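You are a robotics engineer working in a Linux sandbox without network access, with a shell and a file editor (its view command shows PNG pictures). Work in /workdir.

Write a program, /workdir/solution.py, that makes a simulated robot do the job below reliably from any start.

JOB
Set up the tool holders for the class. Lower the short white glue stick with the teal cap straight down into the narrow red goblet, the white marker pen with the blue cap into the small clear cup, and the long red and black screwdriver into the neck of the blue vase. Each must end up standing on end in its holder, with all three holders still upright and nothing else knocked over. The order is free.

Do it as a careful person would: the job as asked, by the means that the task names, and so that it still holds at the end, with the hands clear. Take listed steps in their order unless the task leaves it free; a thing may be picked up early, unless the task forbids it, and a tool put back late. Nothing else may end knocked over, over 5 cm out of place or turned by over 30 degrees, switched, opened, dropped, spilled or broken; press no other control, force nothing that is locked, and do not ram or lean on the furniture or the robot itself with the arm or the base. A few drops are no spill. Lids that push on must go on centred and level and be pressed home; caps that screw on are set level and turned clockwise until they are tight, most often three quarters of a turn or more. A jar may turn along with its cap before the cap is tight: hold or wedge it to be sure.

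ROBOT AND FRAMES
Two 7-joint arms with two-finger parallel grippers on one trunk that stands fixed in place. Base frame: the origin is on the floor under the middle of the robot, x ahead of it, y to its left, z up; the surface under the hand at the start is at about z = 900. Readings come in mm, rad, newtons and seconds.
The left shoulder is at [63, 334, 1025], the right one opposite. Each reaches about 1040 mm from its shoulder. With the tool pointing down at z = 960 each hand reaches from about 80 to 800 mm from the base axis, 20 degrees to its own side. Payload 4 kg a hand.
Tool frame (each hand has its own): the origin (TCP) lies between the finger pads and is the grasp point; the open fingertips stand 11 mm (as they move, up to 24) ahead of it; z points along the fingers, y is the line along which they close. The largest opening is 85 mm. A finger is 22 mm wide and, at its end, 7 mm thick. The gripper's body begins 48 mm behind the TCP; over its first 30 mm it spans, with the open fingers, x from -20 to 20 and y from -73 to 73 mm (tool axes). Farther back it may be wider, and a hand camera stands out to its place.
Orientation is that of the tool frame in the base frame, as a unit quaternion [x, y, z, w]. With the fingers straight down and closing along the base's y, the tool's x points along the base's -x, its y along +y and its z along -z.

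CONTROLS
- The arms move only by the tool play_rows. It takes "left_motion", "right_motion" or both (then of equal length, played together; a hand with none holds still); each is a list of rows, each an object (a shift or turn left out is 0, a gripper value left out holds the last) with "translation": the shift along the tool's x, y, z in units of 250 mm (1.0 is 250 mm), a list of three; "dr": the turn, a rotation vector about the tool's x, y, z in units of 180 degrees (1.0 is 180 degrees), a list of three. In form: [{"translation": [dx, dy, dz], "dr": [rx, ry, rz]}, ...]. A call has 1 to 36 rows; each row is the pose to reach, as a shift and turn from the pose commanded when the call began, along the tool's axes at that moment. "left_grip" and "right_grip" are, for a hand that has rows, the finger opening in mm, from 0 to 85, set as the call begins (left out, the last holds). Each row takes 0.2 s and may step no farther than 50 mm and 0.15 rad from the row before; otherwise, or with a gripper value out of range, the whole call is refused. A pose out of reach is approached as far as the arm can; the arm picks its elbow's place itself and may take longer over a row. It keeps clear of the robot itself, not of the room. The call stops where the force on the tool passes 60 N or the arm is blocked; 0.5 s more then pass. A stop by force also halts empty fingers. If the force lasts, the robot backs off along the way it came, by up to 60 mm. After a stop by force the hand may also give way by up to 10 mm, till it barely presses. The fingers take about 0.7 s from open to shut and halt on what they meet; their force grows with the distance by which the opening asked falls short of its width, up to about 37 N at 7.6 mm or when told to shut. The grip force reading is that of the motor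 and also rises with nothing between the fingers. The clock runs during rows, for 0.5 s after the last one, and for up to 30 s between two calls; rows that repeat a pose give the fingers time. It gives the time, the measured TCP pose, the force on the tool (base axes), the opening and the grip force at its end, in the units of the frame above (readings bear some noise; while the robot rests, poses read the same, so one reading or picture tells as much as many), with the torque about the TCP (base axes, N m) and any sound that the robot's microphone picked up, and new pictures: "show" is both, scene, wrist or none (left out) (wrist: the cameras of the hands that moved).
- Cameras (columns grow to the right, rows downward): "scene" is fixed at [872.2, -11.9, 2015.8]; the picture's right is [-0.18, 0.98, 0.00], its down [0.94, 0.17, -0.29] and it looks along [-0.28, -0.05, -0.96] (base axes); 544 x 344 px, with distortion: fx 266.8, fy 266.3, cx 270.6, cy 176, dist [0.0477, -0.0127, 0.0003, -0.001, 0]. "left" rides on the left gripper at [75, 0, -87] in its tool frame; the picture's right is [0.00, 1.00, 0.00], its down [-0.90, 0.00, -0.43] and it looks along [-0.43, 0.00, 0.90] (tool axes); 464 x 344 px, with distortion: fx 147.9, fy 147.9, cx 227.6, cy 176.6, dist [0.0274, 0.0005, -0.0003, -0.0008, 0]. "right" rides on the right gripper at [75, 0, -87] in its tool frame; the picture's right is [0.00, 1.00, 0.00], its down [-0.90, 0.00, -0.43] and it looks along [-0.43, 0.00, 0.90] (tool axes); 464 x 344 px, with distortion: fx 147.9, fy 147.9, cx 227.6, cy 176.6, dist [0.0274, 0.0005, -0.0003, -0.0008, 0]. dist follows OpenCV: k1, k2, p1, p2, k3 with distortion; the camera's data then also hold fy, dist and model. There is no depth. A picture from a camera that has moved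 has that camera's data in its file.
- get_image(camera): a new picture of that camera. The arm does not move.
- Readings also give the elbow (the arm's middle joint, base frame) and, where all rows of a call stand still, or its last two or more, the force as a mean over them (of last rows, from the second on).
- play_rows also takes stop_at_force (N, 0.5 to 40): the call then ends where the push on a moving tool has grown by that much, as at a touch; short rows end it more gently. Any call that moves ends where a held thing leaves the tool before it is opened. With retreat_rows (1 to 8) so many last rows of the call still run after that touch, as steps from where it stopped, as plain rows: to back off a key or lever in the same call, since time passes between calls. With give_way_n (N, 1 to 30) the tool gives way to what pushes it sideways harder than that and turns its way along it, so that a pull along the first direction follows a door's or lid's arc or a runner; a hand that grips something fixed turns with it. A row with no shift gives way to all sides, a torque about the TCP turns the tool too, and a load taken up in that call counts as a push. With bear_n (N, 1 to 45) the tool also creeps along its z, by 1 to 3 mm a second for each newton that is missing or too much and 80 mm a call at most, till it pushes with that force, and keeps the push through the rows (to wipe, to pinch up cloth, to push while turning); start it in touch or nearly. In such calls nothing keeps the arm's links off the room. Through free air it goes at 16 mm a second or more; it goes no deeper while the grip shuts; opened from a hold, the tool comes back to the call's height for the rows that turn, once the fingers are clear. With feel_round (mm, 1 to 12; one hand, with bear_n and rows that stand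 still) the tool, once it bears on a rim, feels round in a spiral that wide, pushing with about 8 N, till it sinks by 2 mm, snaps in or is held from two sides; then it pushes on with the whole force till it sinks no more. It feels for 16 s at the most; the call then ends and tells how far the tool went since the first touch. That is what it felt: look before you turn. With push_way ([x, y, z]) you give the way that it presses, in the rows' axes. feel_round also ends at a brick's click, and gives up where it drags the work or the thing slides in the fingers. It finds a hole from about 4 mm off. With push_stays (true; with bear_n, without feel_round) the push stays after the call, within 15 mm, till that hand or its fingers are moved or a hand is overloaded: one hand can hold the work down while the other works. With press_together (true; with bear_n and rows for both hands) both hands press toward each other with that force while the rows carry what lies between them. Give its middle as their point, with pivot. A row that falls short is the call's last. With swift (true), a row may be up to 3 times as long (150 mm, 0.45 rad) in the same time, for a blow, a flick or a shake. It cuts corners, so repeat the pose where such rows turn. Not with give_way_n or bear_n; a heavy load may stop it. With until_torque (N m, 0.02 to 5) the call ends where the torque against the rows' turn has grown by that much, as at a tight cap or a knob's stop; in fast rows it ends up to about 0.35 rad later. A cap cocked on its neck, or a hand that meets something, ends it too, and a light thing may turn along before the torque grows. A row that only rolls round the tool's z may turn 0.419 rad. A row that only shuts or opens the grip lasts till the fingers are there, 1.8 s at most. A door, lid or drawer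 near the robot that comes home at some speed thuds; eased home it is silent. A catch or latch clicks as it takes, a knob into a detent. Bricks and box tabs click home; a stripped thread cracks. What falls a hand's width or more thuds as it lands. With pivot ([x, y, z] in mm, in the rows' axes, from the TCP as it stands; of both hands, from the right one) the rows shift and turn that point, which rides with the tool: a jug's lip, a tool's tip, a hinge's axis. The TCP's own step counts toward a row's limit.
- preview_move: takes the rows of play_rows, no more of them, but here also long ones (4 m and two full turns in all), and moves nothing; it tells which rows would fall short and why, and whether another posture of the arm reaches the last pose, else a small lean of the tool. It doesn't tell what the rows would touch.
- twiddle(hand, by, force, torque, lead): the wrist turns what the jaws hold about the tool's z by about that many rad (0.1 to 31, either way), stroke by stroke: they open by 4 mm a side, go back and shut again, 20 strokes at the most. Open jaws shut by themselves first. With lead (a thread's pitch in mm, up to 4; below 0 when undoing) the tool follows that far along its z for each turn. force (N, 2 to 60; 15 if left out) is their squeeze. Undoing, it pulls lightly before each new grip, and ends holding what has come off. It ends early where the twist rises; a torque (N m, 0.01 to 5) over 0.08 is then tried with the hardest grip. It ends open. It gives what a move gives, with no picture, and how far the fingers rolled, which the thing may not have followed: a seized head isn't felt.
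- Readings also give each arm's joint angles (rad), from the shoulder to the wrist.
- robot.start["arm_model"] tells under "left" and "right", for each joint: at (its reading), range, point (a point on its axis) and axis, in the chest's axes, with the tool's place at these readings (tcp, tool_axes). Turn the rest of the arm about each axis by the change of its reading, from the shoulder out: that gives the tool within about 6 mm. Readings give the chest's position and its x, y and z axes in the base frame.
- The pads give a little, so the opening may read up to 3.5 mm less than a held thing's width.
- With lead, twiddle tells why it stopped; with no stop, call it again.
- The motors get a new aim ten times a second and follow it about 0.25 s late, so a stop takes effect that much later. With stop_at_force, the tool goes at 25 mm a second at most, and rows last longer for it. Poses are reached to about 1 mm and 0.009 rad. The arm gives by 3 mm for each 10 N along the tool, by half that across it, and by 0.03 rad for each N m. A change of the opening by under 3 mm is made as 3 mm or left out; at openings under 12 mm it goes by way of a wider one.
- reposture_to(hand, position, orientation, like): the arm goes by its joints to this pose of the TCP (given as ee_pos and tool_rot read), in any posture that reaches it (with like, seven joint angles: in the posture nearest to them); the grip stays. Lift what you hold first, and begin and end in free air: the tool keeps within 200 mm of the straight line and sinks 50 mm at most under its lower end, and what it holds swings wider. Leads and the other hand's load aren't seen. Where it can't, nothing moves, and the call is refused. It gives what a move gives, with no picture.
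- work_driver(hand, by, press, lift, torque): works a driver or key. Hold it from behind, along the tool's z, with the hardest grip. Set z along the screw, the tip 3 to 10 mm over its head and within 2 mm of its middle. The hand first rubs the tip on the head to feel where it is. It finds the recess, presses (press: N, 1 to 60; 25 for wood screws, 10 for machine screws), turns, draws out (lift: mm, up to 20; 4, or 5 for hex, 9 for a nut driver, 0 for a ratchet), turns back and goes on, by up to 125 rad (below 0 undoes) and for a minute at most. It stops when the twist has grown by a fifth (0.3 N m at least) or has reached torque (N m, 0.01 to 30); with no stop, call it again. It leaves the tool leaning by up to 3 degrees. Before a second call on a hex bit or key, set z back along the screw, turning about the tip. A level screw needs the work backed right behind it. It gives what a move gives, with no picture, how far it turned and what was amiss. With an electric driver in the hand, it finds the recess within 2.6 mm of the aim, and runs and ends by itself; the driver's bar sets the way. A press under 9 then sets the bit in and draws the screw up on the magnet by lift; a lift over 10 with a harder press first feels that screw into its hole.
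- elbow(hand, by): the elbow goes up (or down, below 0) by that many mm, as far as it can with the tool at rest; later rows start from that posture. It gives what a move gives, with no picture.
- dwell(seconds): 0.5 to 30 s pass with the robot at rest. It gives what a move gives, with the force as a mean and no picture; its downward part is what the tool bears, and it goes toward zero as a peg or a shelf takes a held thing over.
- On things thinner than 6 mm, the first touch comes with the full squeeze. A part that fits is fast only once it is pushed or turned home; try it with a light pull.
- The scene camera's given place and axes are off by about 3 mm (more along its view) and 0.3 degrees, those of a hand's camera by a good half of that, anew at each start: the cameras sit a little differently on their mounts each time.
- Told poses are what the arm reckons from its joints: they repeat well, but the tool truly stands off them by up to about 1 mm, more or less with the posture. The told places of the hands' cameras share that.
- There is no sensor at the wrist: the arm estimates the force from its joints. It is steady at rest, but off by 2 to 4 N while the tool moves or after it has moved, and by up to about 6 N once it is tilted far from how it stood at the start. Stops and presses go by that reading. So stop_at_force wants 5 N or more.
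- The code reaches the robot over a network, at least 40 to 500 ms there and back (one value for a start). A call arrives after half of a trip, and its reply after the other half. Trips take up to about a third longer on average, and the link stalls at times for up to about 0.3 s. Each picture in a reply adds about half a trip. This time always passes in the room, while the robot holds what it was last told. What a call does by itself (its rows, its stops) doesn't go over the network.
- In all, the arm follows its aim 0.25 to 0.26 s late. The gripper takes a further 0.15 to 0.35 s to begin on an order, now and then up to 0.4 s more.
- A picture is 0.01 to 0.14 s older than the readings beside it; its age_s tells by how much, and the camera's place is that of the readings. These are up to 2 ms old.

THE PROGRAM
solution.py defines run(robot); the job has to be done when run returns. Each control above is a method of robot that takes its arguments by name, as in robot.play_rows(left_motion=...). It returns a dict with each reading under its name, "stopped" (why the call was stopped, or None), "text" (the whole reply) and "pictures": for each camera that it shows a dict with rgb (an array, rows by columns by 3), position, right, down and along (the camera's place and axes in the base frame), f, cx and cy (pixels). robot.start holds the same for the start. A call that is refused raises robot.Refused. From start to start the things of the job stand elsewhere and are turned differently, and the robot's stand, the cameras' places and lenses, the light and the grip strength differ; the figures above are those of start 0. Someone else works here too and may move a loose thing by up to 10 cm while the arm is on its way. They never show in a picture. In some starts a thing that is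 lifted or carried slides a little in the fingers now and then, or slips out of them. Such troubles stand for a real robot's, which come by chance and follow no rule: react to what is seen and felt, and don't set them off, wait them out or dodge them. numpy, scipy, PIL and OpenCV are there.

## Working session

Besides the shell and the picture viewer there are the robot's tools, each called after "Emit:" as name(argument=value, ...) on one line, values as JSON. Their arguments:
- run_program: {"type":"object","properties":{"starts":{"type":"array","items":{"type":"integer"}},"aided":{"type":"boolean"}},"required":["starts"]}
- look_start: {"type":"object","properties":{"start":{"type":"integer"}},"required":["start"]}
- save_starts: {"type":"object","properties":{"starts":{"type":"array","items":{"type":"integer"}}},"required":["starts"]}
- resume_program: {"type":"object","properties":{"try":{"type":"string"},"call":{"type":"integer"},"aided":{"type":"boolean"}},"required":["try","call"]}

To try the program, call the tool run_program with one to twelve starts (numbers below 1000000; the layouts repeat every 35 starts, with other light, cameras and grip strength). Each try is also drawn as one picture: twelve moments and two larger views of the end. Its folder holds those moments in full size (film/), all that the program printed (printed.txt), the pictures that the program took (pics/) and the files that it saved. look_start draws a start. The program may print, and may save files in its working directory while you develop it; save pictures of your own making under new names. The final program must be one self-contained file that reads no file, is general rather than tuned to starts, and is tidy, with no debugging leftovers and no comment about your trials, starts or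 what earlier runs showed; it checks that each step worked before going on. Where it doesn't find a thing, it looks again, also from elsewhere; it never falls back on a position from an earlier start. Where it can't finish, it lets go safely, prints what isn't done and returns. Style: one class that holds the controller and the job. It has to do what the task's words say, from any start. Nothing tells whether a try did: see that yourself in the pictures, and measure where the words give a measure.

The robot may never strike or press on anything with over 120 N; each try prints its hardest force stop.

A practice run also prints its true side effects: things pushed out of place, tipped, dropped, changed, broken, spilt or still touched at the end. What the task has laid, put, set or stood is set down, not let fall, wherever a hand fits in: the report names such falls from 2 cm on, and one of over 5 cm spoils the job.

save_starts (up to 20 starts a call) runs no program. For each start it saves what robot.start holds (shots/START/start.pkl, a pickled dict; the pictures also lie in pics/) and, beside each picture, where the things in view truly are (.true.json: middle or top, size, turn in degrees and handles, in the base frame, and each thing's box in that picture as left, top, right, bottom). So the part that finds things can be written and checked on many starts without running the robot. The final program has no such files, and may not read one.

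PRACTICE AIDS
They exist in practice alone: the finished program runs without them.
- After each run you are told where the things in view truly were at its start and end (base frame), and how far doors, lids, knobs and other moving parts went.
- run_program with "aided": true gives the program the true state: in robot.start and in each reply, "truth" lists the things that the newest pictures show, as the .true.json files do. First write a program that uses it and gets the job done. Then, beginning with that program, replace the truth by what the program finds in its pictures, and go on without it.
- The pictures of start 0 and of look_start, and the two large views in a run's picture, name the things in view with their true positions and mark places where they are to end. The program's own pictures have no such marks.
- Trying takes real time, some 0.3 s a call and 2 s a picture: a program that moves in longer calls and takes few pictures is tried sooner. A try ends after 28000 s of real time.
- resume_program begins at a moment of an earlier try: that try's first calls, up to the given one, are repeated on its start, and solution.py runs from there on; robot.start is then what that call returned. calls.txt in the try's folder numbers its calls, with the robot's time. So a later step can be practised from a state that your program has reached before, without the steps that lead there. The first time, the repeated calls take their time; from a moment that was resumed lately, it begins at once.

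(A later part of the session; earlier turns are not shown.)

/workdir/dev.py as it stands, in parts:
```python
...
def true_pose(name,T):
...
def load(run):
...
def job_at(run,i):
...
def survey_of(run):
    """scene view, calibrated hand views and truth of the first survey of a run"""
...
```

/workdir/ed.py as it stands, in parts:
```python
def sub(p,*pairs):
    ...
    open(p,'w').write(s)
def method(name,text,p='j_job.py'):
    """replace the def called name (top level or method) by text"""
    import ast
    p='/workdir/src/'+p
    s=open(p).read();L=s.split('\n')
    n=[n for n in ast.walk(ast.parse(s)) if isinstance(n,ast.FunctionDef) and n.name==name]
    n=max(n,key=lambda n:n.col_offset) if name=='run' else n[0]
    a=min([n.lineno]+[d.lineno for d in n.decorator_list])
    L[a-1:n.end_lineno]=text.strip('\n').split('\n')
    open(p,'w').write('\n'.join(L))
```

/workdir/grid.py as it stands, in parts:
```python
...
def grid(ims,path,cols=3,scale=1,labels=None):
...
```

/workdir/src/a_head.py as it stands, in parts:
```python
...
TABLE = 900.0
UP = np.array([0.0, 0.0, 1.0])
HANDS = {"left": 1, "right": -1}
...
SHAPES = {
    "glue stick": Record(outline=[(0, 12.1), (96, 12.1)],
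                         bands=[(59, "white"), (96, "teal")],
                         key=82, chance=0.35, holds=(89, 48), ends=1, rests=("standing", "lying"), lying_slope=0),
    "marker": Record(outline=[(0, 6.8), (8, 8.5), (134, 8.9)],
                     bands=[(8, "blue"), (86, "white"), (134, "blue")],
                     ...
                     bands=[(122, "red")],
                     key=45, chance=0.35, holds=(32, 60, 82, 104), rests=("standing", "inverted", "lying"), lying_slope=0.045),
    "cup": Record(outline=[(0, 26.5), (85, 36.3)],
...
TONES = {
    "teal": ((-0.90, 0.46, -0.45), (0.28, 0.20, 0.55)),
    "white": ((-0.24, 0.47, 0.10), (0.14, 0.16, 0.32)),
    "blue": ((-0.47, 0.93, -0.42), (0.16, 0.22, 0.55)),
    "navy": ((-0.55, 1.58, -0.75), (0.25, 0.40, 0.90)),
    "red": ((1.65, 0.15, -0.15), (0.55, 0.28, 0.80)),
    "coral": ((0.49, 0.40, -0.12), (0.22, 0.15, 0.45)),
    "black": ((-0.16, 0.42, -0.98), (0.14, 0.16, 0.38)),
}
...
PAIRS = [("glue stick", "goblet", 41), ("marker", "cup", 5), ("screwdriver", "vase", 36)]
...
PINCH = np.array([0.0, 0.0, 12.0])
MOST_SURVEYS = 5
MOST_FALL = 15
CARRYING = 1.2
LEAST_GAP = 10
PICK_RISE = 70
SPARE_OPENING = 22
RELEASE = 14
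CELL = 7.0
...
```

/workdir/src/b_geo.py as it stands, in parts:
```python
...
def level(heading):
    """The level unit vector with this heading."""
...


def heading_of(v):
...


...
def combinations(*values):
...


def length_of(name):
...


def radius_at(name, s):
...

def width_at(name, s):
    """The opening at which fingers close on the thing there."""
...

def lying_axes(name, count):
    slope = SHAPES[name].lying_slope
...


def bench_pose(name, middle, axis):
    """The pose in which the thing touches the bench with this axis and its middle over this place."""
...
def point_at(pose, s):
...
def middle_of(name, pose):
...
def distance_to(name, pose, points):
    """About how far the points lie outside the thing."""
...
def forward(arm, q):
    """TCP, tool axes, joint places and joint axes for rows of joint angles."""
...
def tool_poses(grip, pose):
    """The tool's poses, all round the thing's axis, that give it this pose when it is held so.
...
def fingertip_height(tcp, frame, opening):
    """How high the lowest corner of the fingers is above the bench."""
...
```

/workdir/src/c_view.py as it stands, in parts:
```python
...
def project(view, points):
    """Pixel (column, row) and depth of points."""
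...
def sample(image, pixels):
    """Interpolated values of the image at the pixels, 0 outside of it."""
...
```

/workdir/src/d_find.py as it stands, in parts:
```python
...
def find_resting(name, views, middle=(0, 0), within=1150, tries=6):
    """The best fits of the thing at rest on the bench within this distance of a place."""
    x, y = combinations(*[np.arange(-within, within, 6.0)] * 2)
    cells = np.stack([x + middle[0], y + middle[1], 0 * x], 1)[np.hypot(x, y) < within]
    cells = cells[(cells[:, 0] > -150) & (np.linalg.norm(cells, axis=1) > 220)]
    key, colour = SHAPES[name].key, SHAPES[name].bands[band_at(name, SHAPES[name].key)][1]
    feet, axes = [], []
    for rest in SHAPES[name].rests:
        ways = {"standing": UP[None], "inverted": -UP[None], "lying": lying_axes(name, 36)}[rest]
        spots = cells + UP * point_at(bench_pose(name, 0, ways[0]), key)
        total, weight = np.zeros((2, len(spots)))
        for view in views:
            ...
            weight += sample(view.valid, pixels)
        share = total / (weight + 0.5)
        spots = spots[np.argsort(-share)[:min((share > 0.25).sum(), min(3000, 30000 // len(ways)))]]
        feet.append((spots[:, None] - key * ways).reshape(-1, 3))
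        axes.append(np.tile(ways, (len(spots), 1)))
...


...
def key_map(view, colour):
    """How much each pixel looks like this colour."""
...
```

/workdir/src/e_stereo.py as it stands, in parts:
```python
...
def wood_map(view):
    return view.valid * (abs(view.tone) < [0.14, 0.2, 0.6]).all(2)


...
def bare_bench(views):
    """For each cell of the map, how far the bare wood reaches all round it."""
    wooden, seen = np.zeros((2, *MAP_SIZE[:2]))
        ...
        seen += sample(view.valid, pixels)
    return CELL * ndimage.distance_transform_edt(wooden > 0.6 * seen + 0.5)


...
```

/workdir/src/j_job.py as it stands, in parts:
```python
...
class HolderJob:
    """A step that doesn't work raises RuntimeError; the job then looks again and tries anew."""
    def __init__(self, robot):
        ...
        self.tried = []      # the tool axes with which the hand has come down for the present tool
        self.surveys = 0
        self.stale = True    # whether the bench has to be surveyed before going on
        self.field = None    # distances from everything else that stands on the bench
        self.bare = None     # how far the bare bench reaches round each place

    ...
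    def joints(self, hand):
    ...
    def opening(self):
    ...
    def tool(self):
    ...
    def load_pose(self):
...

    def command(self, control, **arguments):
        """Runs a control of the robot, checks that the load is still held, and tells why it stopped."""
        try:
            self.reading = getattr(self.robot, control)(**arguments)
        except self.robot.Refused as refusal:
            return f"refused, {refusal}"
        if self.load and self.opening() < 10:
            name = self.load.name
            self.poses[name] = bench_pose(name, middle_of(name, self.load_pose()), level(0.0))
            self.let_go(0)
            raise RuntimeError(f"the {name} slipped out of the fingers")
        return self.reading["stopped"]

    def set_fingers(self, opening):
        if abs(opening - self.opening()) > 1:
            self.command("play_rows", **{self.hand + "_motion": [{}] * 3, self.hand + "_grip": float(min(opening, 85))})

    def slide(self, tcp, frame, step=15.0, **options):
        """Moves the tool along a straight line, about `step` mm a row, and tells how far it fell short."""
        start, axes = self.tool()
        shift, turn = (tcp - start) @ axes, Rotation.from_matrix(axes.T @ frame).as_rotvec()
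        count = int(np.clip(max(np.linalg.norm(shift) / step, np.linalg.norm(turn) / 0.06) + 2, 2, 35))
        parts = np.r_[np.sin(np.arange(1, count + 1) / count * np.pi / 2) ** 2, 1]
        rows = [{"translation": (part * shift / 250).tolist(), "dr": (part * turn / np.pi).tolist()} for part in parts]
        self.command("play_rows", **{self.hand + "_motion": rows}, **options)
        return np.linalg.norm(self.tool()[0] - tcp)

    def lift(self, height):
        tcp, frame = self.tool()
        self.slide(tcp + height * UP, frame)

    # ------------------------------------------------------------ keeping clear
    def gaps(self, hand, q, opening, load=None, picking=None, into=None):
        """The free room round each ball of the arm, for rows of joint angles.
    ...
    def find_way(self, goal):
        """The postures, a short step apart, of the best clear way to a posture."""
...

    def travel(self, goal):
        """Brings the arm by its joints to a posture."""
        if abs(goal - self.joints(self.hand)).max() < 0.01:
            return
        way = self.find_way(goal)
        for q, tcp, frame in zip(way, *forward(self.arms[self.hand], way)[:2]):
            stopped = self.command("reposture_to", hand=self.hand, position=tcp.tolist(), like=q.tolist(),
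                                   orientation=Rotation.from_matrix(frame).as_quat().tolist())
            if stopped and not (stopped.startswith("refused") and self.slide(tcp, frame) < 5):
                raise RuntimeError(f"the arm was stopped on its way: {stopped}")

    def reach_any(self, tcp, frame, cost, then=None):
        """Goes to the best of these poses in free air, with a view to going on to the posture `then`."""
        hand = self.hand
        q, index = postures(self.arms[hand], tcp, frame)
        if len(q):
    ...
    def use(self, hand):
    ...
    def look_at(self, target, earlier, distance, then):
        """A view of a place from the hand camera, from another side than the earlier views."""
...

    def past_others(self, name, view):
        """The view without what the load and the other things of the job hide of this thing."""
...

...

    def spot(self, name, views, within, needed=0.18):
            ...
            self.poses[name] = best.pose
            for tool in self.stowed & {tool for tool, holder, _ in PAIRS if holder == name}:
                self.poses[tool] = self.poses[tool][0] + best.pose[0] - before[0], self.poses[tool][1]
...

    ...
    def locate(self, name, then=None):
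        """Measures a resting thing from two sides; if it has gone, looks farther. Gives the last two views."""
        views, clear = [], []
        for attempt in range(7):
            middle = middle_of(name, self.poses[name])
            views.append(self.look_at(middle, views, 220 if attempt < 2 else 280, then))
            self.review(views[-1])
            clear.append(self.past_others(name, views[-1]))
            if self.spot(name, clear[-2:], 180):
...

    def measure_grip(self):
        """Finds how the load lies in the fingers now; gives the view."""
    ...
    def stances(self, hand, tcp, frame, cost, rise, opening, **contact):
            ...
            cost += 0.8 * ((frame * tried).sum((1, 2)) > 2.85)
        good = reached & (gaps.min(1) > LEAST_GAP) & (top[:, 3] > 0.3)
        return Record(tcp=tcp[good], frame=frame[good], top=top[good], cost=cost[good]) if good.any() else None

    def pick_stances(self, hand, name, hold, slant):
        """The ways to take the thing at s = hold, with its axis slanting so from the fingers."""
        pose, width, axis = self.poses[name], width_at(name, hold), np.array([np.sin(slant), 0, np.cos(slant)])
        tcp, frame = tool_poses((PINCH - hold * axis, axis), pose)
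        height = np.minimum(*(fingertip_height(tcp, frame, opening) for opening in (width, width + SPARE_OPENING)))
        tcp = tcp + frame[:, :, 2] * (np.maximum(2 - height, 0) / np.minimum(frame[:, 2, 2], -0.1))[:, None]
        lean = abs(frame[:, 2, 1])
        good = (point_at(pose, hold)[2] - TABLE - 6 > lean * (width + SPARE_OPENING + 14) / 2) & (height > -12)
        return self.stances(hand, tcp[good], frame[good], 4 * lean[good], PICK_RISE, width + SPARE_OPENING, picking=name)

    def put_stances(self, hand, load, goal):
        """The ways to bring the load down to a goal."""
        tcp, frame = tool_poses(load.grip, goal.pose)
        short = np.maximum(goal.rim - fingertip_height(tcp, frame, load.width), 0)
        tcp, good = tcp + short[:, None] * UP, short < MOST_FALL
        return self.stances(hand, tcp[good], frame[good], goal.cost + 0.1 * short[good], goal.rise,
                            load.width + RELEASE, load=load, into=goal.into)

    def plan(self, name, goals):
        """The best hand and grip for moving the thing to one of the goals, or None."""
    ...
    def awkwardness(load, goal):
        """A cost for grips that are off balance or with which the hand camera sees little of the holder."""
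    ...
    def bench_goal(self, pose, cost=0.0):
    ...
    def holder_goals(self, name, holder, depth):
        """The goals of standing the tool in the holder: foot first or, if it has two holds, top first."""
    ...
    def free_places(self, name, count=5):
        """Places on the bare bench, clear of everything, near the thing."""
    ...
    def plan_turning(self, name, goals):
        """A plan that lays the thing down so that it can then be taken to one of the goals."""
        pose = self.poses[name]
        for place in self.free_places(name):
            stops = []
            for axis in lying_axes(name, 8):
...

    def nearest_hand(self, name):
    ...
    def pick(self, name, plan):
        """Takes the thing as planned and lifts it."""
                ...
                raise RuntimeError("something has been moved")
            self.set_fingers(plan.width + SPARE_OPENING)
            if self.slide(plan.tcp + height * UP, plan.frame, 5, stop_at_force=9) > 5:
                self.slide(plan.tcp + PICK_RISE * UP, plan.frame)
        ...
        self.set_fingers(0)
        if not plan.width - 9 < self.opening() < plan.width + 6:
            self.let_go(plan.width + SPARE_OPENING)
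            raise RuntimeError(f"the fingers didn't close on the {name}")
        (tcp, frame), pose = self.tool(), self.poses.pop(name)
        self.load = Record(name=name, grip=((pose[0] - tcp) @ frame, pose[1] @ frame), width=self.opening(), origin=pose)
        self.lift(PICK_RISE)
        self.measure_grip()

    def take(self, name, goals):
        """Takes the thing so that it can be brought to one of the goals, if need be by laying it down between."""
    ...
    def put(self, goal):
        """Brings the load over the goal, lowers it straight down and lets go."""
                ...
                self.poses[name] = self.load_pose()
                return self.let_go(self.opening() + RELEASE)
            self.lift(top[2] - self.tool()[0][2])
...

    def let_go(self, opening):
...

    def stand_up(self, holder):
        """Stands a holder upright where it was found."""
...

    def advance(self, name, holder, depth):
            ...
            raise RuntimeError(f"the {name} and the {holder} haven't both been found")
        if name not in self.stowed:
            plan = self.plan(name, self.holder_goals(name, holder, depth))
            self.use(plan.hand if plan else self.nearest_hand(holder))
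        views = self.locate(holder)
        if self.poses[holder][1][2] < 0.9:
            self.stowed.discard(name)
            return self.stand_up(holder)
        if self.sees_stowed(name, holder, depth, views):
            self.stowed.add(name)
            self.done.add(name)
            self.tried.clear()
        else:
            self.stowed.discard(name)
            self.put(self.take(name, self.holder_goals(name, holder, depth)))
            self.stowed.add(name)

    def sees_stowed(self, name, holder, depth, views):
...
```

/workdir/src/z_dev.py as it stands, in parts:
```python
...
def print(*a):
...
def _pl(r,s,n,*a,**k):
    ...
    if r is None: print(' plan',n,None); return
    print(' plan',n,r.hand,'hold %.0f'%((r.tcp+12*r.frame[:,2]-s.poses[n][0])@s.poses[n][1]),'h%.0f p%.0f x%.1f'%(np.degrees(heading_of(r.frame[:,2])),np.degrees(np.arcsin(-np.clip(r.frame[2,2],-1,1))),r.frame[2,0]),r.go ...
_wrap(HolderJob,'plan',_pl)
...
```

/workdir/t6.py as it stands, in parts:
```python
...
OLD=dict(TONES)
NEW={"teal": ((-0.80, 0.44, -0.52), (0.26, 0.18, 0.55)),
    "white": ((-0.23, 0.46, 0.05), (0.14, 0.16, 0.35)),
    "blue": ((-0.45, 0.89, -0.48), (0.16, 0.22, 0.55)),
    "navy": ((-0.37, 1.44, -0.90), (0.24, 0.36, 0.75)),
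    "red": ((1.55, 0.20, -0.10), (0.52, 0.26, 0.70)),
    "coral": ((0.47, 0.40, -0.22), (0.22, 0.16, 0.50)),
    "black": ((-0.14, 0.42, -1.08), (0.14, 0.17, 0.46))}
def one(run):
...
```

```bash
cd /workdir && python3 - <<'E'
from ed import *
sub('a_head.py',('''((-0.90, 0.46, -0.45), (0.28, 0.20, 0.55))''','((-0.80, 0.44, -0.52), (0.26, 0.18, 0.55))'),
('((-0.24, 0.47, 0.10), (0.14, 0.16, 0.32))','((-0.23, 0.46, 0.05), (0.14, 0.16, 0.35))'),
('((-0.47, 0.93, -0.42), (0.16, 0.22, 0.55))','((-0.45, 0.89, -0.48), (0.16, 0.22, 0.55))'),
('((-0.55, 1.58, -0.75), (0.25, 0.40, 0.90))','((-0.37, 1.44, -0.90), (0.24, 0.36, 0.75))'),
('((1.65, 0.15, -0.15), (0.55, 0.28, 0.80))','((1.55, 0.20, -0.10), (0.52, 0.26, 0.70))'),
('((0.49, 0.40, -0.12), (0.22, 0.15, 0.45))','((0.47, 0.40, -0.22), (0.22, 0.16, 0.50))'),
('((-0.16, 0.42, -0.98), (0.14, 0.16, 0.38))','((-0.14, 0.42, -1.08), (0.14, 0.17, 0.46))'))
E
cat > t7.py <<'E'
exec(open('/workdir/dev.py').read())
for run in ['011_start1','011_start2','011_start3','012_start16','012_start18','012_start26','006_start71','006_start73','006_start80','006_start84','006_start86','006_start96']:
    S,V,T=survey_of('runs/'+run);W=[S]+V[::2];n='marker'
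    x,y=combinations(*[np.arange(-1150,1150,6.0)]*2);c=np.stack([x,y,0*x+909],1);c=c[(x>-150)&(np.hypot(x,y)>220)&(np.hypot(x,y)<1150)]
    tot=sum(sample(key_map(v,'blue')*v.valid,project(v,c)[0]) for v in W);w=sum(sample(v.valid,project(v,c)[0]) for v in W);sh=tot/(w+.5)
    k=point_at(true_pose(n,T),110);m=sh[np.linalg.norm(c-k,axis=1)<9].max()
    print(run,round(m,2),(sh>m).sum(),(sh>.25).sum(),end=' | ')
print()
j,D=job_at('012_start18',-1);n='goblet'
for h in HANDS:
  for hold in (82,104):
    print(h,hold,[(s,round(float(p.cost.min()),1)) for s in range(0,360,10) for p in [j.pick_stances(h,n,hold,np.radians(s))] if p])
print(np.round(j.free_places(n))[:,:2].tolist())
E
python3 t7.py
```

```text
011_start1 0.92 2 5387 | 011_start2 0.93 1 14708 | 011_start3 0.93 1 11464 | 012_start16 0.79 1312 10123 | 012_start18 0.94 0 7886 | 012_start26 0.94 1 9492 | 006_start71 0.89 0 1543 | 006_start73 0.93 0 4526 | 006_start80 0.9 0 9793 | 006_start84 0.84 0 6812 | 006_start86 0.89 1 5695 | 006_start96 0.89 0 10620 | 
left 82 []
left 104 []
right 82 []
right 104 []
[[583.0, 109.0], [632.0, 501.0], [429.0, -437.0], [450.0, -521.0], [513.0, -577.0]]
```

```bash
cd /workdir && python3 - <<'E'
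from ed import *
sub('d_find.py',
('''    x, y = combinations(*[np.arange(-within, within, 6.0)] * 2)
    cells = np.stack([x + middle[0], y + middle[1], 0 * x], 1)[np.hypot(x, y) < within]
    cells = cells[(cells[:, 0] > -150) & (np.linalg.norm(cells, axis=1) > 220)]
''','''    x, y = np.meshgrid(*[np.arange(-within, within, 6.0)] * 2)
    cells = np.dstack([x + middle[0], y + middle[1], 0 * x])
    inside = (np.hypot(x, y) < within) & (cells[..., 0] > -150) & (np.linalg.norm(cells, axis=2) > 220)
'''),
('''        spots = cells + UP''','''        spots = cells[inside] + UP'''),
('''        share = total / (weight + 0.5)
        spots = spots[np.argsort(-share)[:min((share > 0.25).sum(), min(3000, 30000 // len(ways)))]]
''','''        share = np.zeros(inside.shape)
        share[inside] = total / (weight + 0.5)
        standing_out = (share - 0.6 * ndimage.uniform_filter(share, 21))[inside]
        spots = spots[np.argsort(-standing_out)[:min((standing_out > 0.2).sum(), 3000, 30000 // len(ways))]]
'''))
sub('e_stereo.py',('''    return CELL * ndimage.distance_transform_edt(wooden > 0.6 * seen + 0.5)
''','''    reach = CELL * ndimage.distance_transform_edt(wooden > 0.6 * seen + 0.5)
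    patches = ndimage.label(reach > 15)[0]
    return reach * (patches == np.bincount(patches[patches > 0], minlength=2).argmax())
'''),('how far the bare wood reaches all round it','how far the largest patch of bare wood reaches all round it'))
sub('a_head.py',('holds=(32, 60, 82, 104)','holds=(32, 60, 85, 110)'))
sub('b_geo.py',('''def lying_axes(''','''def passing_width(name, s, axis):
    """The opening that fingers need to get from above to that place of the thing."""
    above = np.linspace(s, length_of(name) * (axis[2] > 0), 20)
    return max(width_at(name, s), 2 * radius_at(name, above).max() * (abs(axis[2]) > 0.5))


def lying_axes('''))
method('command','''
    def command(self, control, **arguments):
        """Runs a control of the robot, checks that the load is still held, and tells why it stopped."""
        try:
            self.reading = getattr(self.robot, control)(**arguments)
        except self.robot.Refused as refusal:
            return f"refused, {refusal}"
        stopped = self.reading["stopped"] or ""
        if self.load and (SLID in stopped or self.opening() < self.load.width - 3):
            self.reading = self.robot.dwell(seconds=1)
            self.load.width = self.opening()
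            if self.opening() < 10:
                name = self.load.name
                self.poses[name] = bench_pose(name, middle_of(name, self.load_pose()), self.load.origin[1])
                self.let_go(0)
                raise RuntimeError(f"the {name} slipped out of the fingers")
        return stopped
''')
method('slide','''
    def slide(self, tcp, frame, step=15.0, **options):
        """Moves the tool along a straight line, about `step` mm a row, and tells how far it fell short."""
        for _ in range(2):
            start, axes = self.tool()
            shift, turn = (tcp - start) @ axes, Rotation.from_matrix(axes.T @ frame).as_rotvec()
            count = int(np.clip(max(np.linalg.norm(shift) / step, np.linalg.norm(turn) / 0.06) + 2, 2, 35))
            parts = np.r_[np.sin(np.arange(1, count + 1) / count * np.pi / 2) ** 2, 1]
            rows = [{"translation": (part * shift / 250).tolist(), "dr": (part * turn / np.pi).tolist()}
                    for part in parts]
            if SLID not in self.command("play_rows", **{self.hand + "_motion": rows}, **options):
                break
        return np.linalg.norm(self.tool()[0] - tcp)
''')
method('travel','''
    def travel(self, goal):
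        """Brings the arm by its joints to a posture."""
        if abs(goal - self.joints(self.hand)).max() < 0.01:
            return
        way = self.find_way(goal)
        for q, tcp, frame in zip(way, *forward(self.arms[self.hand], way)[:2]):
            stopped = self.command("reposture_to", hand=self.hand, position=tcp.tolist(), like=q.tolist(),
                                   orientation=Rotation.from_matrix(frame).as_quat().tolist())
            if SLID in stopped:
                self.measure_grip()
                return self.travel(goal)
            if stopped and not (stopped.startswith("refused") and self.slide(tcp, frame) < 5):
                raise RuntimeError(f"the arm was stopped on its way: {stopped}")
''')
sub('a_head.py',('MOST_SURVEYS = 5','SLID = "left the tool"\nMOST_SURVEYS = 5'))
E
grep -h "slide \[" runs/011*/log.txt runs/013*/log.txt | cut -c12-150 | sed 's/, /,/g' | awk '{print $5,$9,$11}' | head -24; grep -h REFUSED runs/011_start3/log.txt | cut -c60-220
```

```text
[0.4,-0.8,14.1] [1.2,-1.7,-3.3] [-1.11,-0.15,-1.57,2.07,0.77,1.49,0.99]
[0.2,1.0,3.0] [-0.5,2.6,8.3] [-1.27,-0.17,-1.21,2.06,0.82,0.8,1.64]
[-0.2,-0.6,-2.5] [0.3,0.7,-0.2] [-1.08,-0.22,-0.95,1.88,0.63,0.94,1.92]
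[1.3,0.2,55.1] [-0.5,-1.1,0.1] [0.75,-0.54,0.58,2.0,-0.26,0.93,-2.35]
[0.1,-0.9,2.6] [-2.1,0.4,2.6] [0.74,-0.36,0.85,2.13,-0.52,0.99,-1.73]
[0.3,0.8,2.6] [-0.2,-0.7,5.7] [0.73,0.89,0.59,0.98,-0.79,1.12,1.47]
[0.2,-0.1,2.1] [-2.6,-1.2,2.5] [-0.01,0.78,-0.48,1.22,0.06,0.9,1.34]
[-1.2,1.5,-1.9] [-1.0,-0.3,-2.0] [1.03,0.88,1.13,0.04,2.0,-1.47,0.05]
[-1.4,1.6,-1.8] [-1.0,-0.6,-1.2] [1.03,0.9,1.32,0.03,1.8,-1.5,0.04]
[0.6,1.2,29.5] [-0.2,-0.2,0.0] [1.35,0.87,1.33,0.7,1.89,-1.27,0.42]
[-0.9,-0.7,-15.8] [-1.1,-1.3,-1.1] [1.03,0.9,1.32,0.04,1.79,-1.49,0.04]
[-0.3,0.7,30.2] [-1.8,-1.3,0.6] [1.25,0.63,0.58,0.96,2.54,-0.83,0.36]
[-2.1,2.1,-2.5] [-2.3,0.0,-1.7] [1.02,0.86,0.91,0.04,2.2,-1.5,0.04]
[-0.2,1.5,29.9] [-1.2,-0.1,0.9] [1.36,0.92,1.51,0.67,1.74,-1.39,0.4]
[0.4,-1.2,-25.3] [-2.7,-0.6,-1.9] [1.03,0.9,1.5,0.04,1.62,-1.53,0.04]
[0.0,-0.1,30.0] [-1.7,0.1,-1.4] [1.08,0.62,-0.03,0.91,0.31,0.81,2.77]
[-0.6,0.3,32.3] [-2.2,-2.3,-0.7] [0.86,0.73,-0.64,0.76,-2.37,-1.04,-0.52]
[0.3,1.4,29.3] [-1.3,-1.4,1.5] [0.77,0.7,-0.6,0.8,-2.65,-0.95,-0.18]
[1.0,-2.1,-1.3] [-1.7,-0.3,-2.4] [0.94,0.83,-0.61,0.19,-2.62,-1.38,-0.02]
[-0.3,0.5,30.1] [-0.6,-0.9,-1.0] [1.07,0.63,-0.05,0.9,0.31,0.82,2.77]
[0.5,1.1,29.6] [-0.4,-1.8,0.1] [0.87,0.73,-0.61,0.75,0.73,1.04,2.63]
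[-0.2,-2.3,-0.5] [-1.2,-1.3,-2.1] [1.07,0.9,-0.58,0.04,0.73,1.47,2.92]
[-0.4,0.7,-15.7] [0.4,2.7,0.8] [0.45,1.03,-0.03,0.91,1.45,0.83,-1.76]
[0.2,-1.1,2.6] [0.8,2.3,5.1] [0.44,0.67,-0.49,1.52,1.11,0.87,0.08]
here; nothing moved [1.44, 0.31, 0.72, 1.76, 0.69, -0.02, 1.02] [1.11, 0.53, 0.86, 1.49, 1.35, -1.06, 0.86] [533, -218, 1210]
here; nothing moved [1.03, 0.9, 1.32, 0.04, 1.79, -1.49, 0.04] [1.2, 0.85, 1.14, 0.44, 1.88, -1.53, -0.46] [415, -341, 1191]
here; nothing moved [0.49, 0.56, -0.38, 1.39, -0.99, 0.42, 0.26] [0.78, 0.51, -0.5, 1.45, -1.5, -0.51, -0.24] [493, -296, 1181]
here; nothing moved [1.35, 0.52, 0.33, 1.29, 0.81, 0.57, 0.14] [1.29, 0.43, 0.54, 1.53, 1.38, -0.25, 0.39] [499, -284, 1205]
```

```bash
cd /workdir && python3 - <<'E'
from ed import *
method('pick_stances','''
    def pick_stances(self, hand, name, hold, slant):
        """The ways to take the thing at s = hold, with its axis slanting so from the fingers."""
        pose, axis = self.poses[name], np.array([np.sin(slant), 0, np.cos(slant)])
        width, opening = width_at(name, hold), min(passing_width(name, hold, pose[1]) + SPARE_OPENING, 85)
        tcp, frame = tool_poses((PINCH - hold * axis, axis), pose)
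        height = np.minimum(fingertip_height(tcp, frame, width), fingertip_height(tcp, frame, opening))
        tcp = tcp + frame[:, :, 2] * (np.maximum(2 - height, 0) / np.minimum(frame[:, 2, 2], -0.1))[:, None]
        lean = abs(frame[:, 2, 1])
        good = (point_at(pose, hold)[2] - TABLE - 6 > lean * (opening / 2 + 7)) & (height > -12)
        stances = self.stances(hand, tcp[good], frame[good], 4 * lean[good], PICK_RISE, opening, picking=name)
        return stances and Record(**vars(stances), hand=hand, hold=hold, width=width, opening=opening)
''')
method('put_stances','''
    def put_stances(self, hand, load, goal):
        """The ways to bring the load down to a goal."""
        tcp, frame = tool_poses(load.grip, goal.pose)
        short = np.maximum(goal.rim - fingertip_height(tcp, frame, load.width), 0)
        tcp, good = tcp + short[:, None] * UP, short < MOST_FALL
        return self.stances(hand, tcp[good], frame[good], goal.cost + 0.1 * short[good], goal.rise,
                            passing_width(load.name, load.hold, goal.pose[1]) + RELEASE, load=load, into=goal.into)
''')
method('plan','''
    def picks(self, name):
        ways = product(HANDS, [name], SHAPES[name].holds, np.radians(np.arange(0, 360, 10)))
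        return [stances for way in ways if (stances := self.pick_stances(*way))]

    def plan(self, name, goals):
        """The best hand and grip for moving the thing to one of the goals, or None."""
        pose, plans = self.poses[name], []
        for picks, goal in product(self.picks(name), goals):
            tcp, frame = picks.tcp[picks.cost.argmin()], picks.frame[picks.cost.argmin()]
            load = Record(name=name, grip=((pose[0] - tcp) @ frame, pose[1] @ frame), width=picks.width,
                          hold=picks.hold, origin=pose)
            puts = self.put_stances(picks.hand, load, goal)
            if puts:
                cost = (picks.cost + 0.2 * np.linalg.norm(picks.top - self.joints(picks.hand), axis=1)
                        + (puts.cost + CARRYING * cdist(picks.top, puts.top, "chebyshev")).min(1)
                        + self.awkwardness(load, goal) + (picks.hand != self.hand))
                best = cost.argmin()
                plans.append(Record(hand=picks.hand, tcp=picks.tcp[best], frame=picks.frame[best], top=picks.top[best],
                                    opening=picks.opening, load=load, goal=goal, cost=cost[best]))
        return min(plans, key=lambda plan: plan.cost, default=None)
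''')
sub('j_job.py',
('for place in self.free_places(name):\n','for place in self.free_places(name) if self.picks(name) else []:\n'),
('''        self.stale = True
        raise RuntimeError(f"there is no way''','''        self.stale, self.least_gap = self.least_gap < LEAST_GAP, LEAST_GAP / 2
        raise RuntimeError(f"there is no way'''),
('good = reached & (gaps.min(1) > LEAST_GAP)','good = reached & (gaps.min(1) > self.least_gap)'),
('''        self.surveys = 0
''','''        self.least_gap = LEAST_GAP
        self.surveys = 0
'''),
('''            self.tried.clear()
''','''            self.tried, self.least_gap = [], LEAST_GAP
'''),
('''            self.set_fingers(plan.width + SPARE_OPENING)
''','''            self.set_fingers(plan.opening)
'''),
('''        if not plan.width - 9 < self.opening() < plan.width + 6:
            self.let_go(plan.width + SPARE_OPENING)
''','''        if not -9 < self.opening() - plan.load.width < 6:
            self.let_go(plan.opening)
'''),
('''        self.load = Record(name=name, grip=((pose[0] - tcp) @ frame, pose[1] @ frame), width=self.opening(), origin=pose)
''','''        self.load = plan.load
        self.load.grip, self.load.width = ((pose[0] - tcp) @ frame, pose[1] @ frame), self.opening()
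'''),
('''                return self.let_go(self.opening() + RELEASE)''','''                return self.let_go(max(self.opening(), passing_width(name, self.load.hold, goal.pose[1])) + RELEASE)'''),
('''        if name not in self.stowed:
            plan = self.plan(name, self.holder_goals(name, holder, depth))
            self.use(plan.hand if plan else self.nearest_hand(holder))
        views = self.locate(holder)
        if self.poses[holder][1][2] < 0.9:
            self.stowed.discard(name)
            return self.stand_up(holder)
''','''        if name not in self.stowed:
            plan = self.stands(holder) and self.plan(name, self.holder_goals(name, holder, depth))
            self.use(plan.hand if plan else self.nearest_hand(holder))
        views = self.locate(holder)
        if not self.stands(holder):
            self.stowed.discard(name)
            return self.stand_up(holder)
        self.homes.pop(holder, None)
'''),
('''            self.put(self.take(name, self.holder_goals(name, holder, depth)))
            self.stowed.add(name)
''','''            if self.bring(name, self.holder_goals(name, holder, depth)):
                self.stowed.add(name)
'''),
('''        views, clear = [], []
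        for attempt in range(7):
            middle = middle_of(name, self.poses[name])
            views.append(self.look_at(middle, views, 220 if attempt < 2 else 280, then))
''','''        views, clear = [], []
        distance = 220 + sum(length_of(tool) / 2 for tool in self.tools_in(name))
        for attempt in range(7):
            middle = middle_of(name, self.poses[name])
            views.append(self.look_at(middle, views, distance + 60 * (attempt > 1), then))
'''),
('''self.stowed & {tool for tool, holder, _ in PAIRS if holder == name}:''','self.tools_in(name):'),
('''    def past_others(''','''    def tools_in(self, name):
        return [tool for tool, holder, _ in PAIRS if holder == name and tool in self.stowed]

    def past_others('''),
)
method('take','''
    def bring(self, name, goals):
        """Brings the thing to one of the goals, or else lays it down to suit the hand; tells whether it got there."""
        plan = self.plan(name, goals)
        self.use(plan.hand if plan else self.nearest_hand(name))
        self.locate(name, plan.top if plan else None)
        direct = self.plan(name, goals)
        plan = direct or self.plan_turning(name, goals)
        self.use(plan.hand)
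        self.pick(name, plan)
        self.put(plan.goal)
        return plan is direct
''')
method('stand_up','''
    def stands(self, holder):
        """Whether the holder stands upright, and where it was found if it had to be righted."""
        foot, axis = self.poses[holder]
        return axis[2] > 0.9 and np.linalg.norm(foot - self.homes.get(holder, foot)) < 40

    def stand_up(self, holder):
        """Takes the next step to having a holder upright where it was found, with its foot on bare wood."""
        spot = np.append(point_at(self.poses[holder], 0.28 * length_of(holder))[:2], TABLE)
        home = self.homes.setdefault(holder, spot)
        distance, heading = combinations([9, 18, 28], np.radians(np.arange(0, 360, 15)))
        shifts = np.vstack([np.zeros(3), distance[:, None] * level(heading)])
        cost = 0.1 * np.linalg.norm(shifts, axis=1)
        for other, pose in self.poses.items():
            if other != holder:
                cost += 0.5 * np.maximum(40 - distance_to(other, pose, home + shifts + 80 * UP), 0)
        if np.linalg.norm(spot - home) > 100:
            view = self.look_at(home, [], 220, None)
            cost += 40 * sample(view.valid - wood_map(view), project(view, home + shifts[:, None] + shifts)[0]).mean(1)
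        goals = []
        while np.isfinite(cost.min()) and len(goals) < 4:
            best = cost.argmin()
            goals.append(self.bench_goal(bench_pose(holder, home + shifts[best], UP), cost[best]))
            cost[np.linalg.norm(shifts - shifts[best], axis=1) < 15] = np.inf
        self.bring(holder, goals)
''')
sub('e_stereo.py',('return view.valid * (abs(view.tone) < [0.14, 0.2, 0.6]).all(2)','return view.valid * (abs(view.tone) < [0.14, 0.2, 0.7]).all(2)'))
sub('z_dev.py',("'hold %.0f'%((r.tcp+12*r.frame[:,2]-s.poses[n][0])@s.poses[n][1])","'hold %d'%r.load.hold"))
E
cat > t5.py <<'E'
exec(open('/workdir/dev.py').read())
def desc(j,n,r):
    if r is None: return 'None'
    return ' '.join(map(str,(r.hand,'hold %d'%r.load.hold,'h%.0f p%.0f x%.1f y%.1f'%(np.degrees(heading_of(r.frame[:,2])),np.degrees(np.arcsin(-np.clip(r.frame[2,2],-1,1))),r.frame[2,0],r.frame[2,1]),'->',np.round(middle_of(n,r.goal.pose)),np.round(r.goal.pose[1],1),'cost %.1f'%r.cost)))
def bring(j,n,goals):
    t=time.time();print(' goals',[(np.round(g.pose[0][:2]).tolist(),round(float(g.cost),1)) for g in goals])
    for _ in range(2):
        p=j.plan(n,goals);print(' direct',desc(j,n,p),round(time.time()-t))
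        if p: return
        try:
            p=j.plan_turning(n,goals);print(' turning',desc(j,n,p),round(time.time()-t))
            j.poses[n]=p.goal.pose;print(' then',desc(j,n,j.plan(n,goals)));return
        except RuntimeError as e: print(e,round(time.time()-t))
if __name__=='__main__':
  HolderJob.bring=bring;ims=[]
  for run in sys.argv[1:]:
    j,D=job_at(run,-1);S,V,T=survey_of('runs/'+run);j.bare=bare_bench([S]+V)
    ims.append(np.dstack([np.clip(j.bare*3+40*(j.bare>0),0,255)]*3).astype(np.uint8)[::-1,::-1].copy())
    print(run,np.round(j.free_places('goblet'))[:,:2].tolist());j.stand_up('goblet')
  grid(ims,'view/a.png',3,1.5)
E
timeout 570 python3 t5.py 012_start18 012_start16 012_start26
```

```text
012_start18 [[583.0, 109.0], [429.0, -437.0], [450.0, -521.0], [513.0, -577.0], [520.0, 179.0]]
 goals [([685.0, 51.0], 2.8), ([665.0, 60.0], 2.8), ([645.0, 51.0], 5.9), ([693.0, 32.0], 8.5)]
 direct None 2
there is no way to take the goblet and bring it to its place 3
 direct right hold 110 h63 p66 x0.0 y-0.4 -> [665.  60. 961.] [0. 0. 1.] cost 14.1 5
012_start16 [[625.0, 32.0], [765.0, 32.0], [513.0, -3.0], [464.0, -213.0], [464.0, -297.0]]
 goals [([921.0, 161.0], 0.0), ([939.0, 161.0], 1.8), ([930.0, 176.0], 1.8), ([912.0, 176.0], 1.8)]
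 direct None 1
 turning left hold 32 h-0 p30 x0.9 y0.0 -> [625.  32. 929.] [0.7 0.7 0. ] cost 13.9 33
 then left hold 85 h-102 p69 x-0.3 y0.2 -> [921. 161. 961.] [0. 0. 1.] cost 7.6
012_start26 [[681.0, 32.0], [464.0, -297.0], [485.0, -507.0], [457.0, -584.0], [471.0, -381.0]]
 goals [([888.0, -22.0], 0.0), ([906.0, -22.0], 1.8), ([897.0, -6.0], 1.8), ([879.0, -6.0], 1.8)]
 direct None 1
 turning right hold 60 h34 p43 x0.4 y-0.6 -> [681.  32. 929.] [-0.7  0.7  0. ] cost 16.2 32
 then right hold 110 h-30 p51 x0.6 y-0.2 -> [888. -22. 961.] [0. 0. 1.] cost 7.3
```

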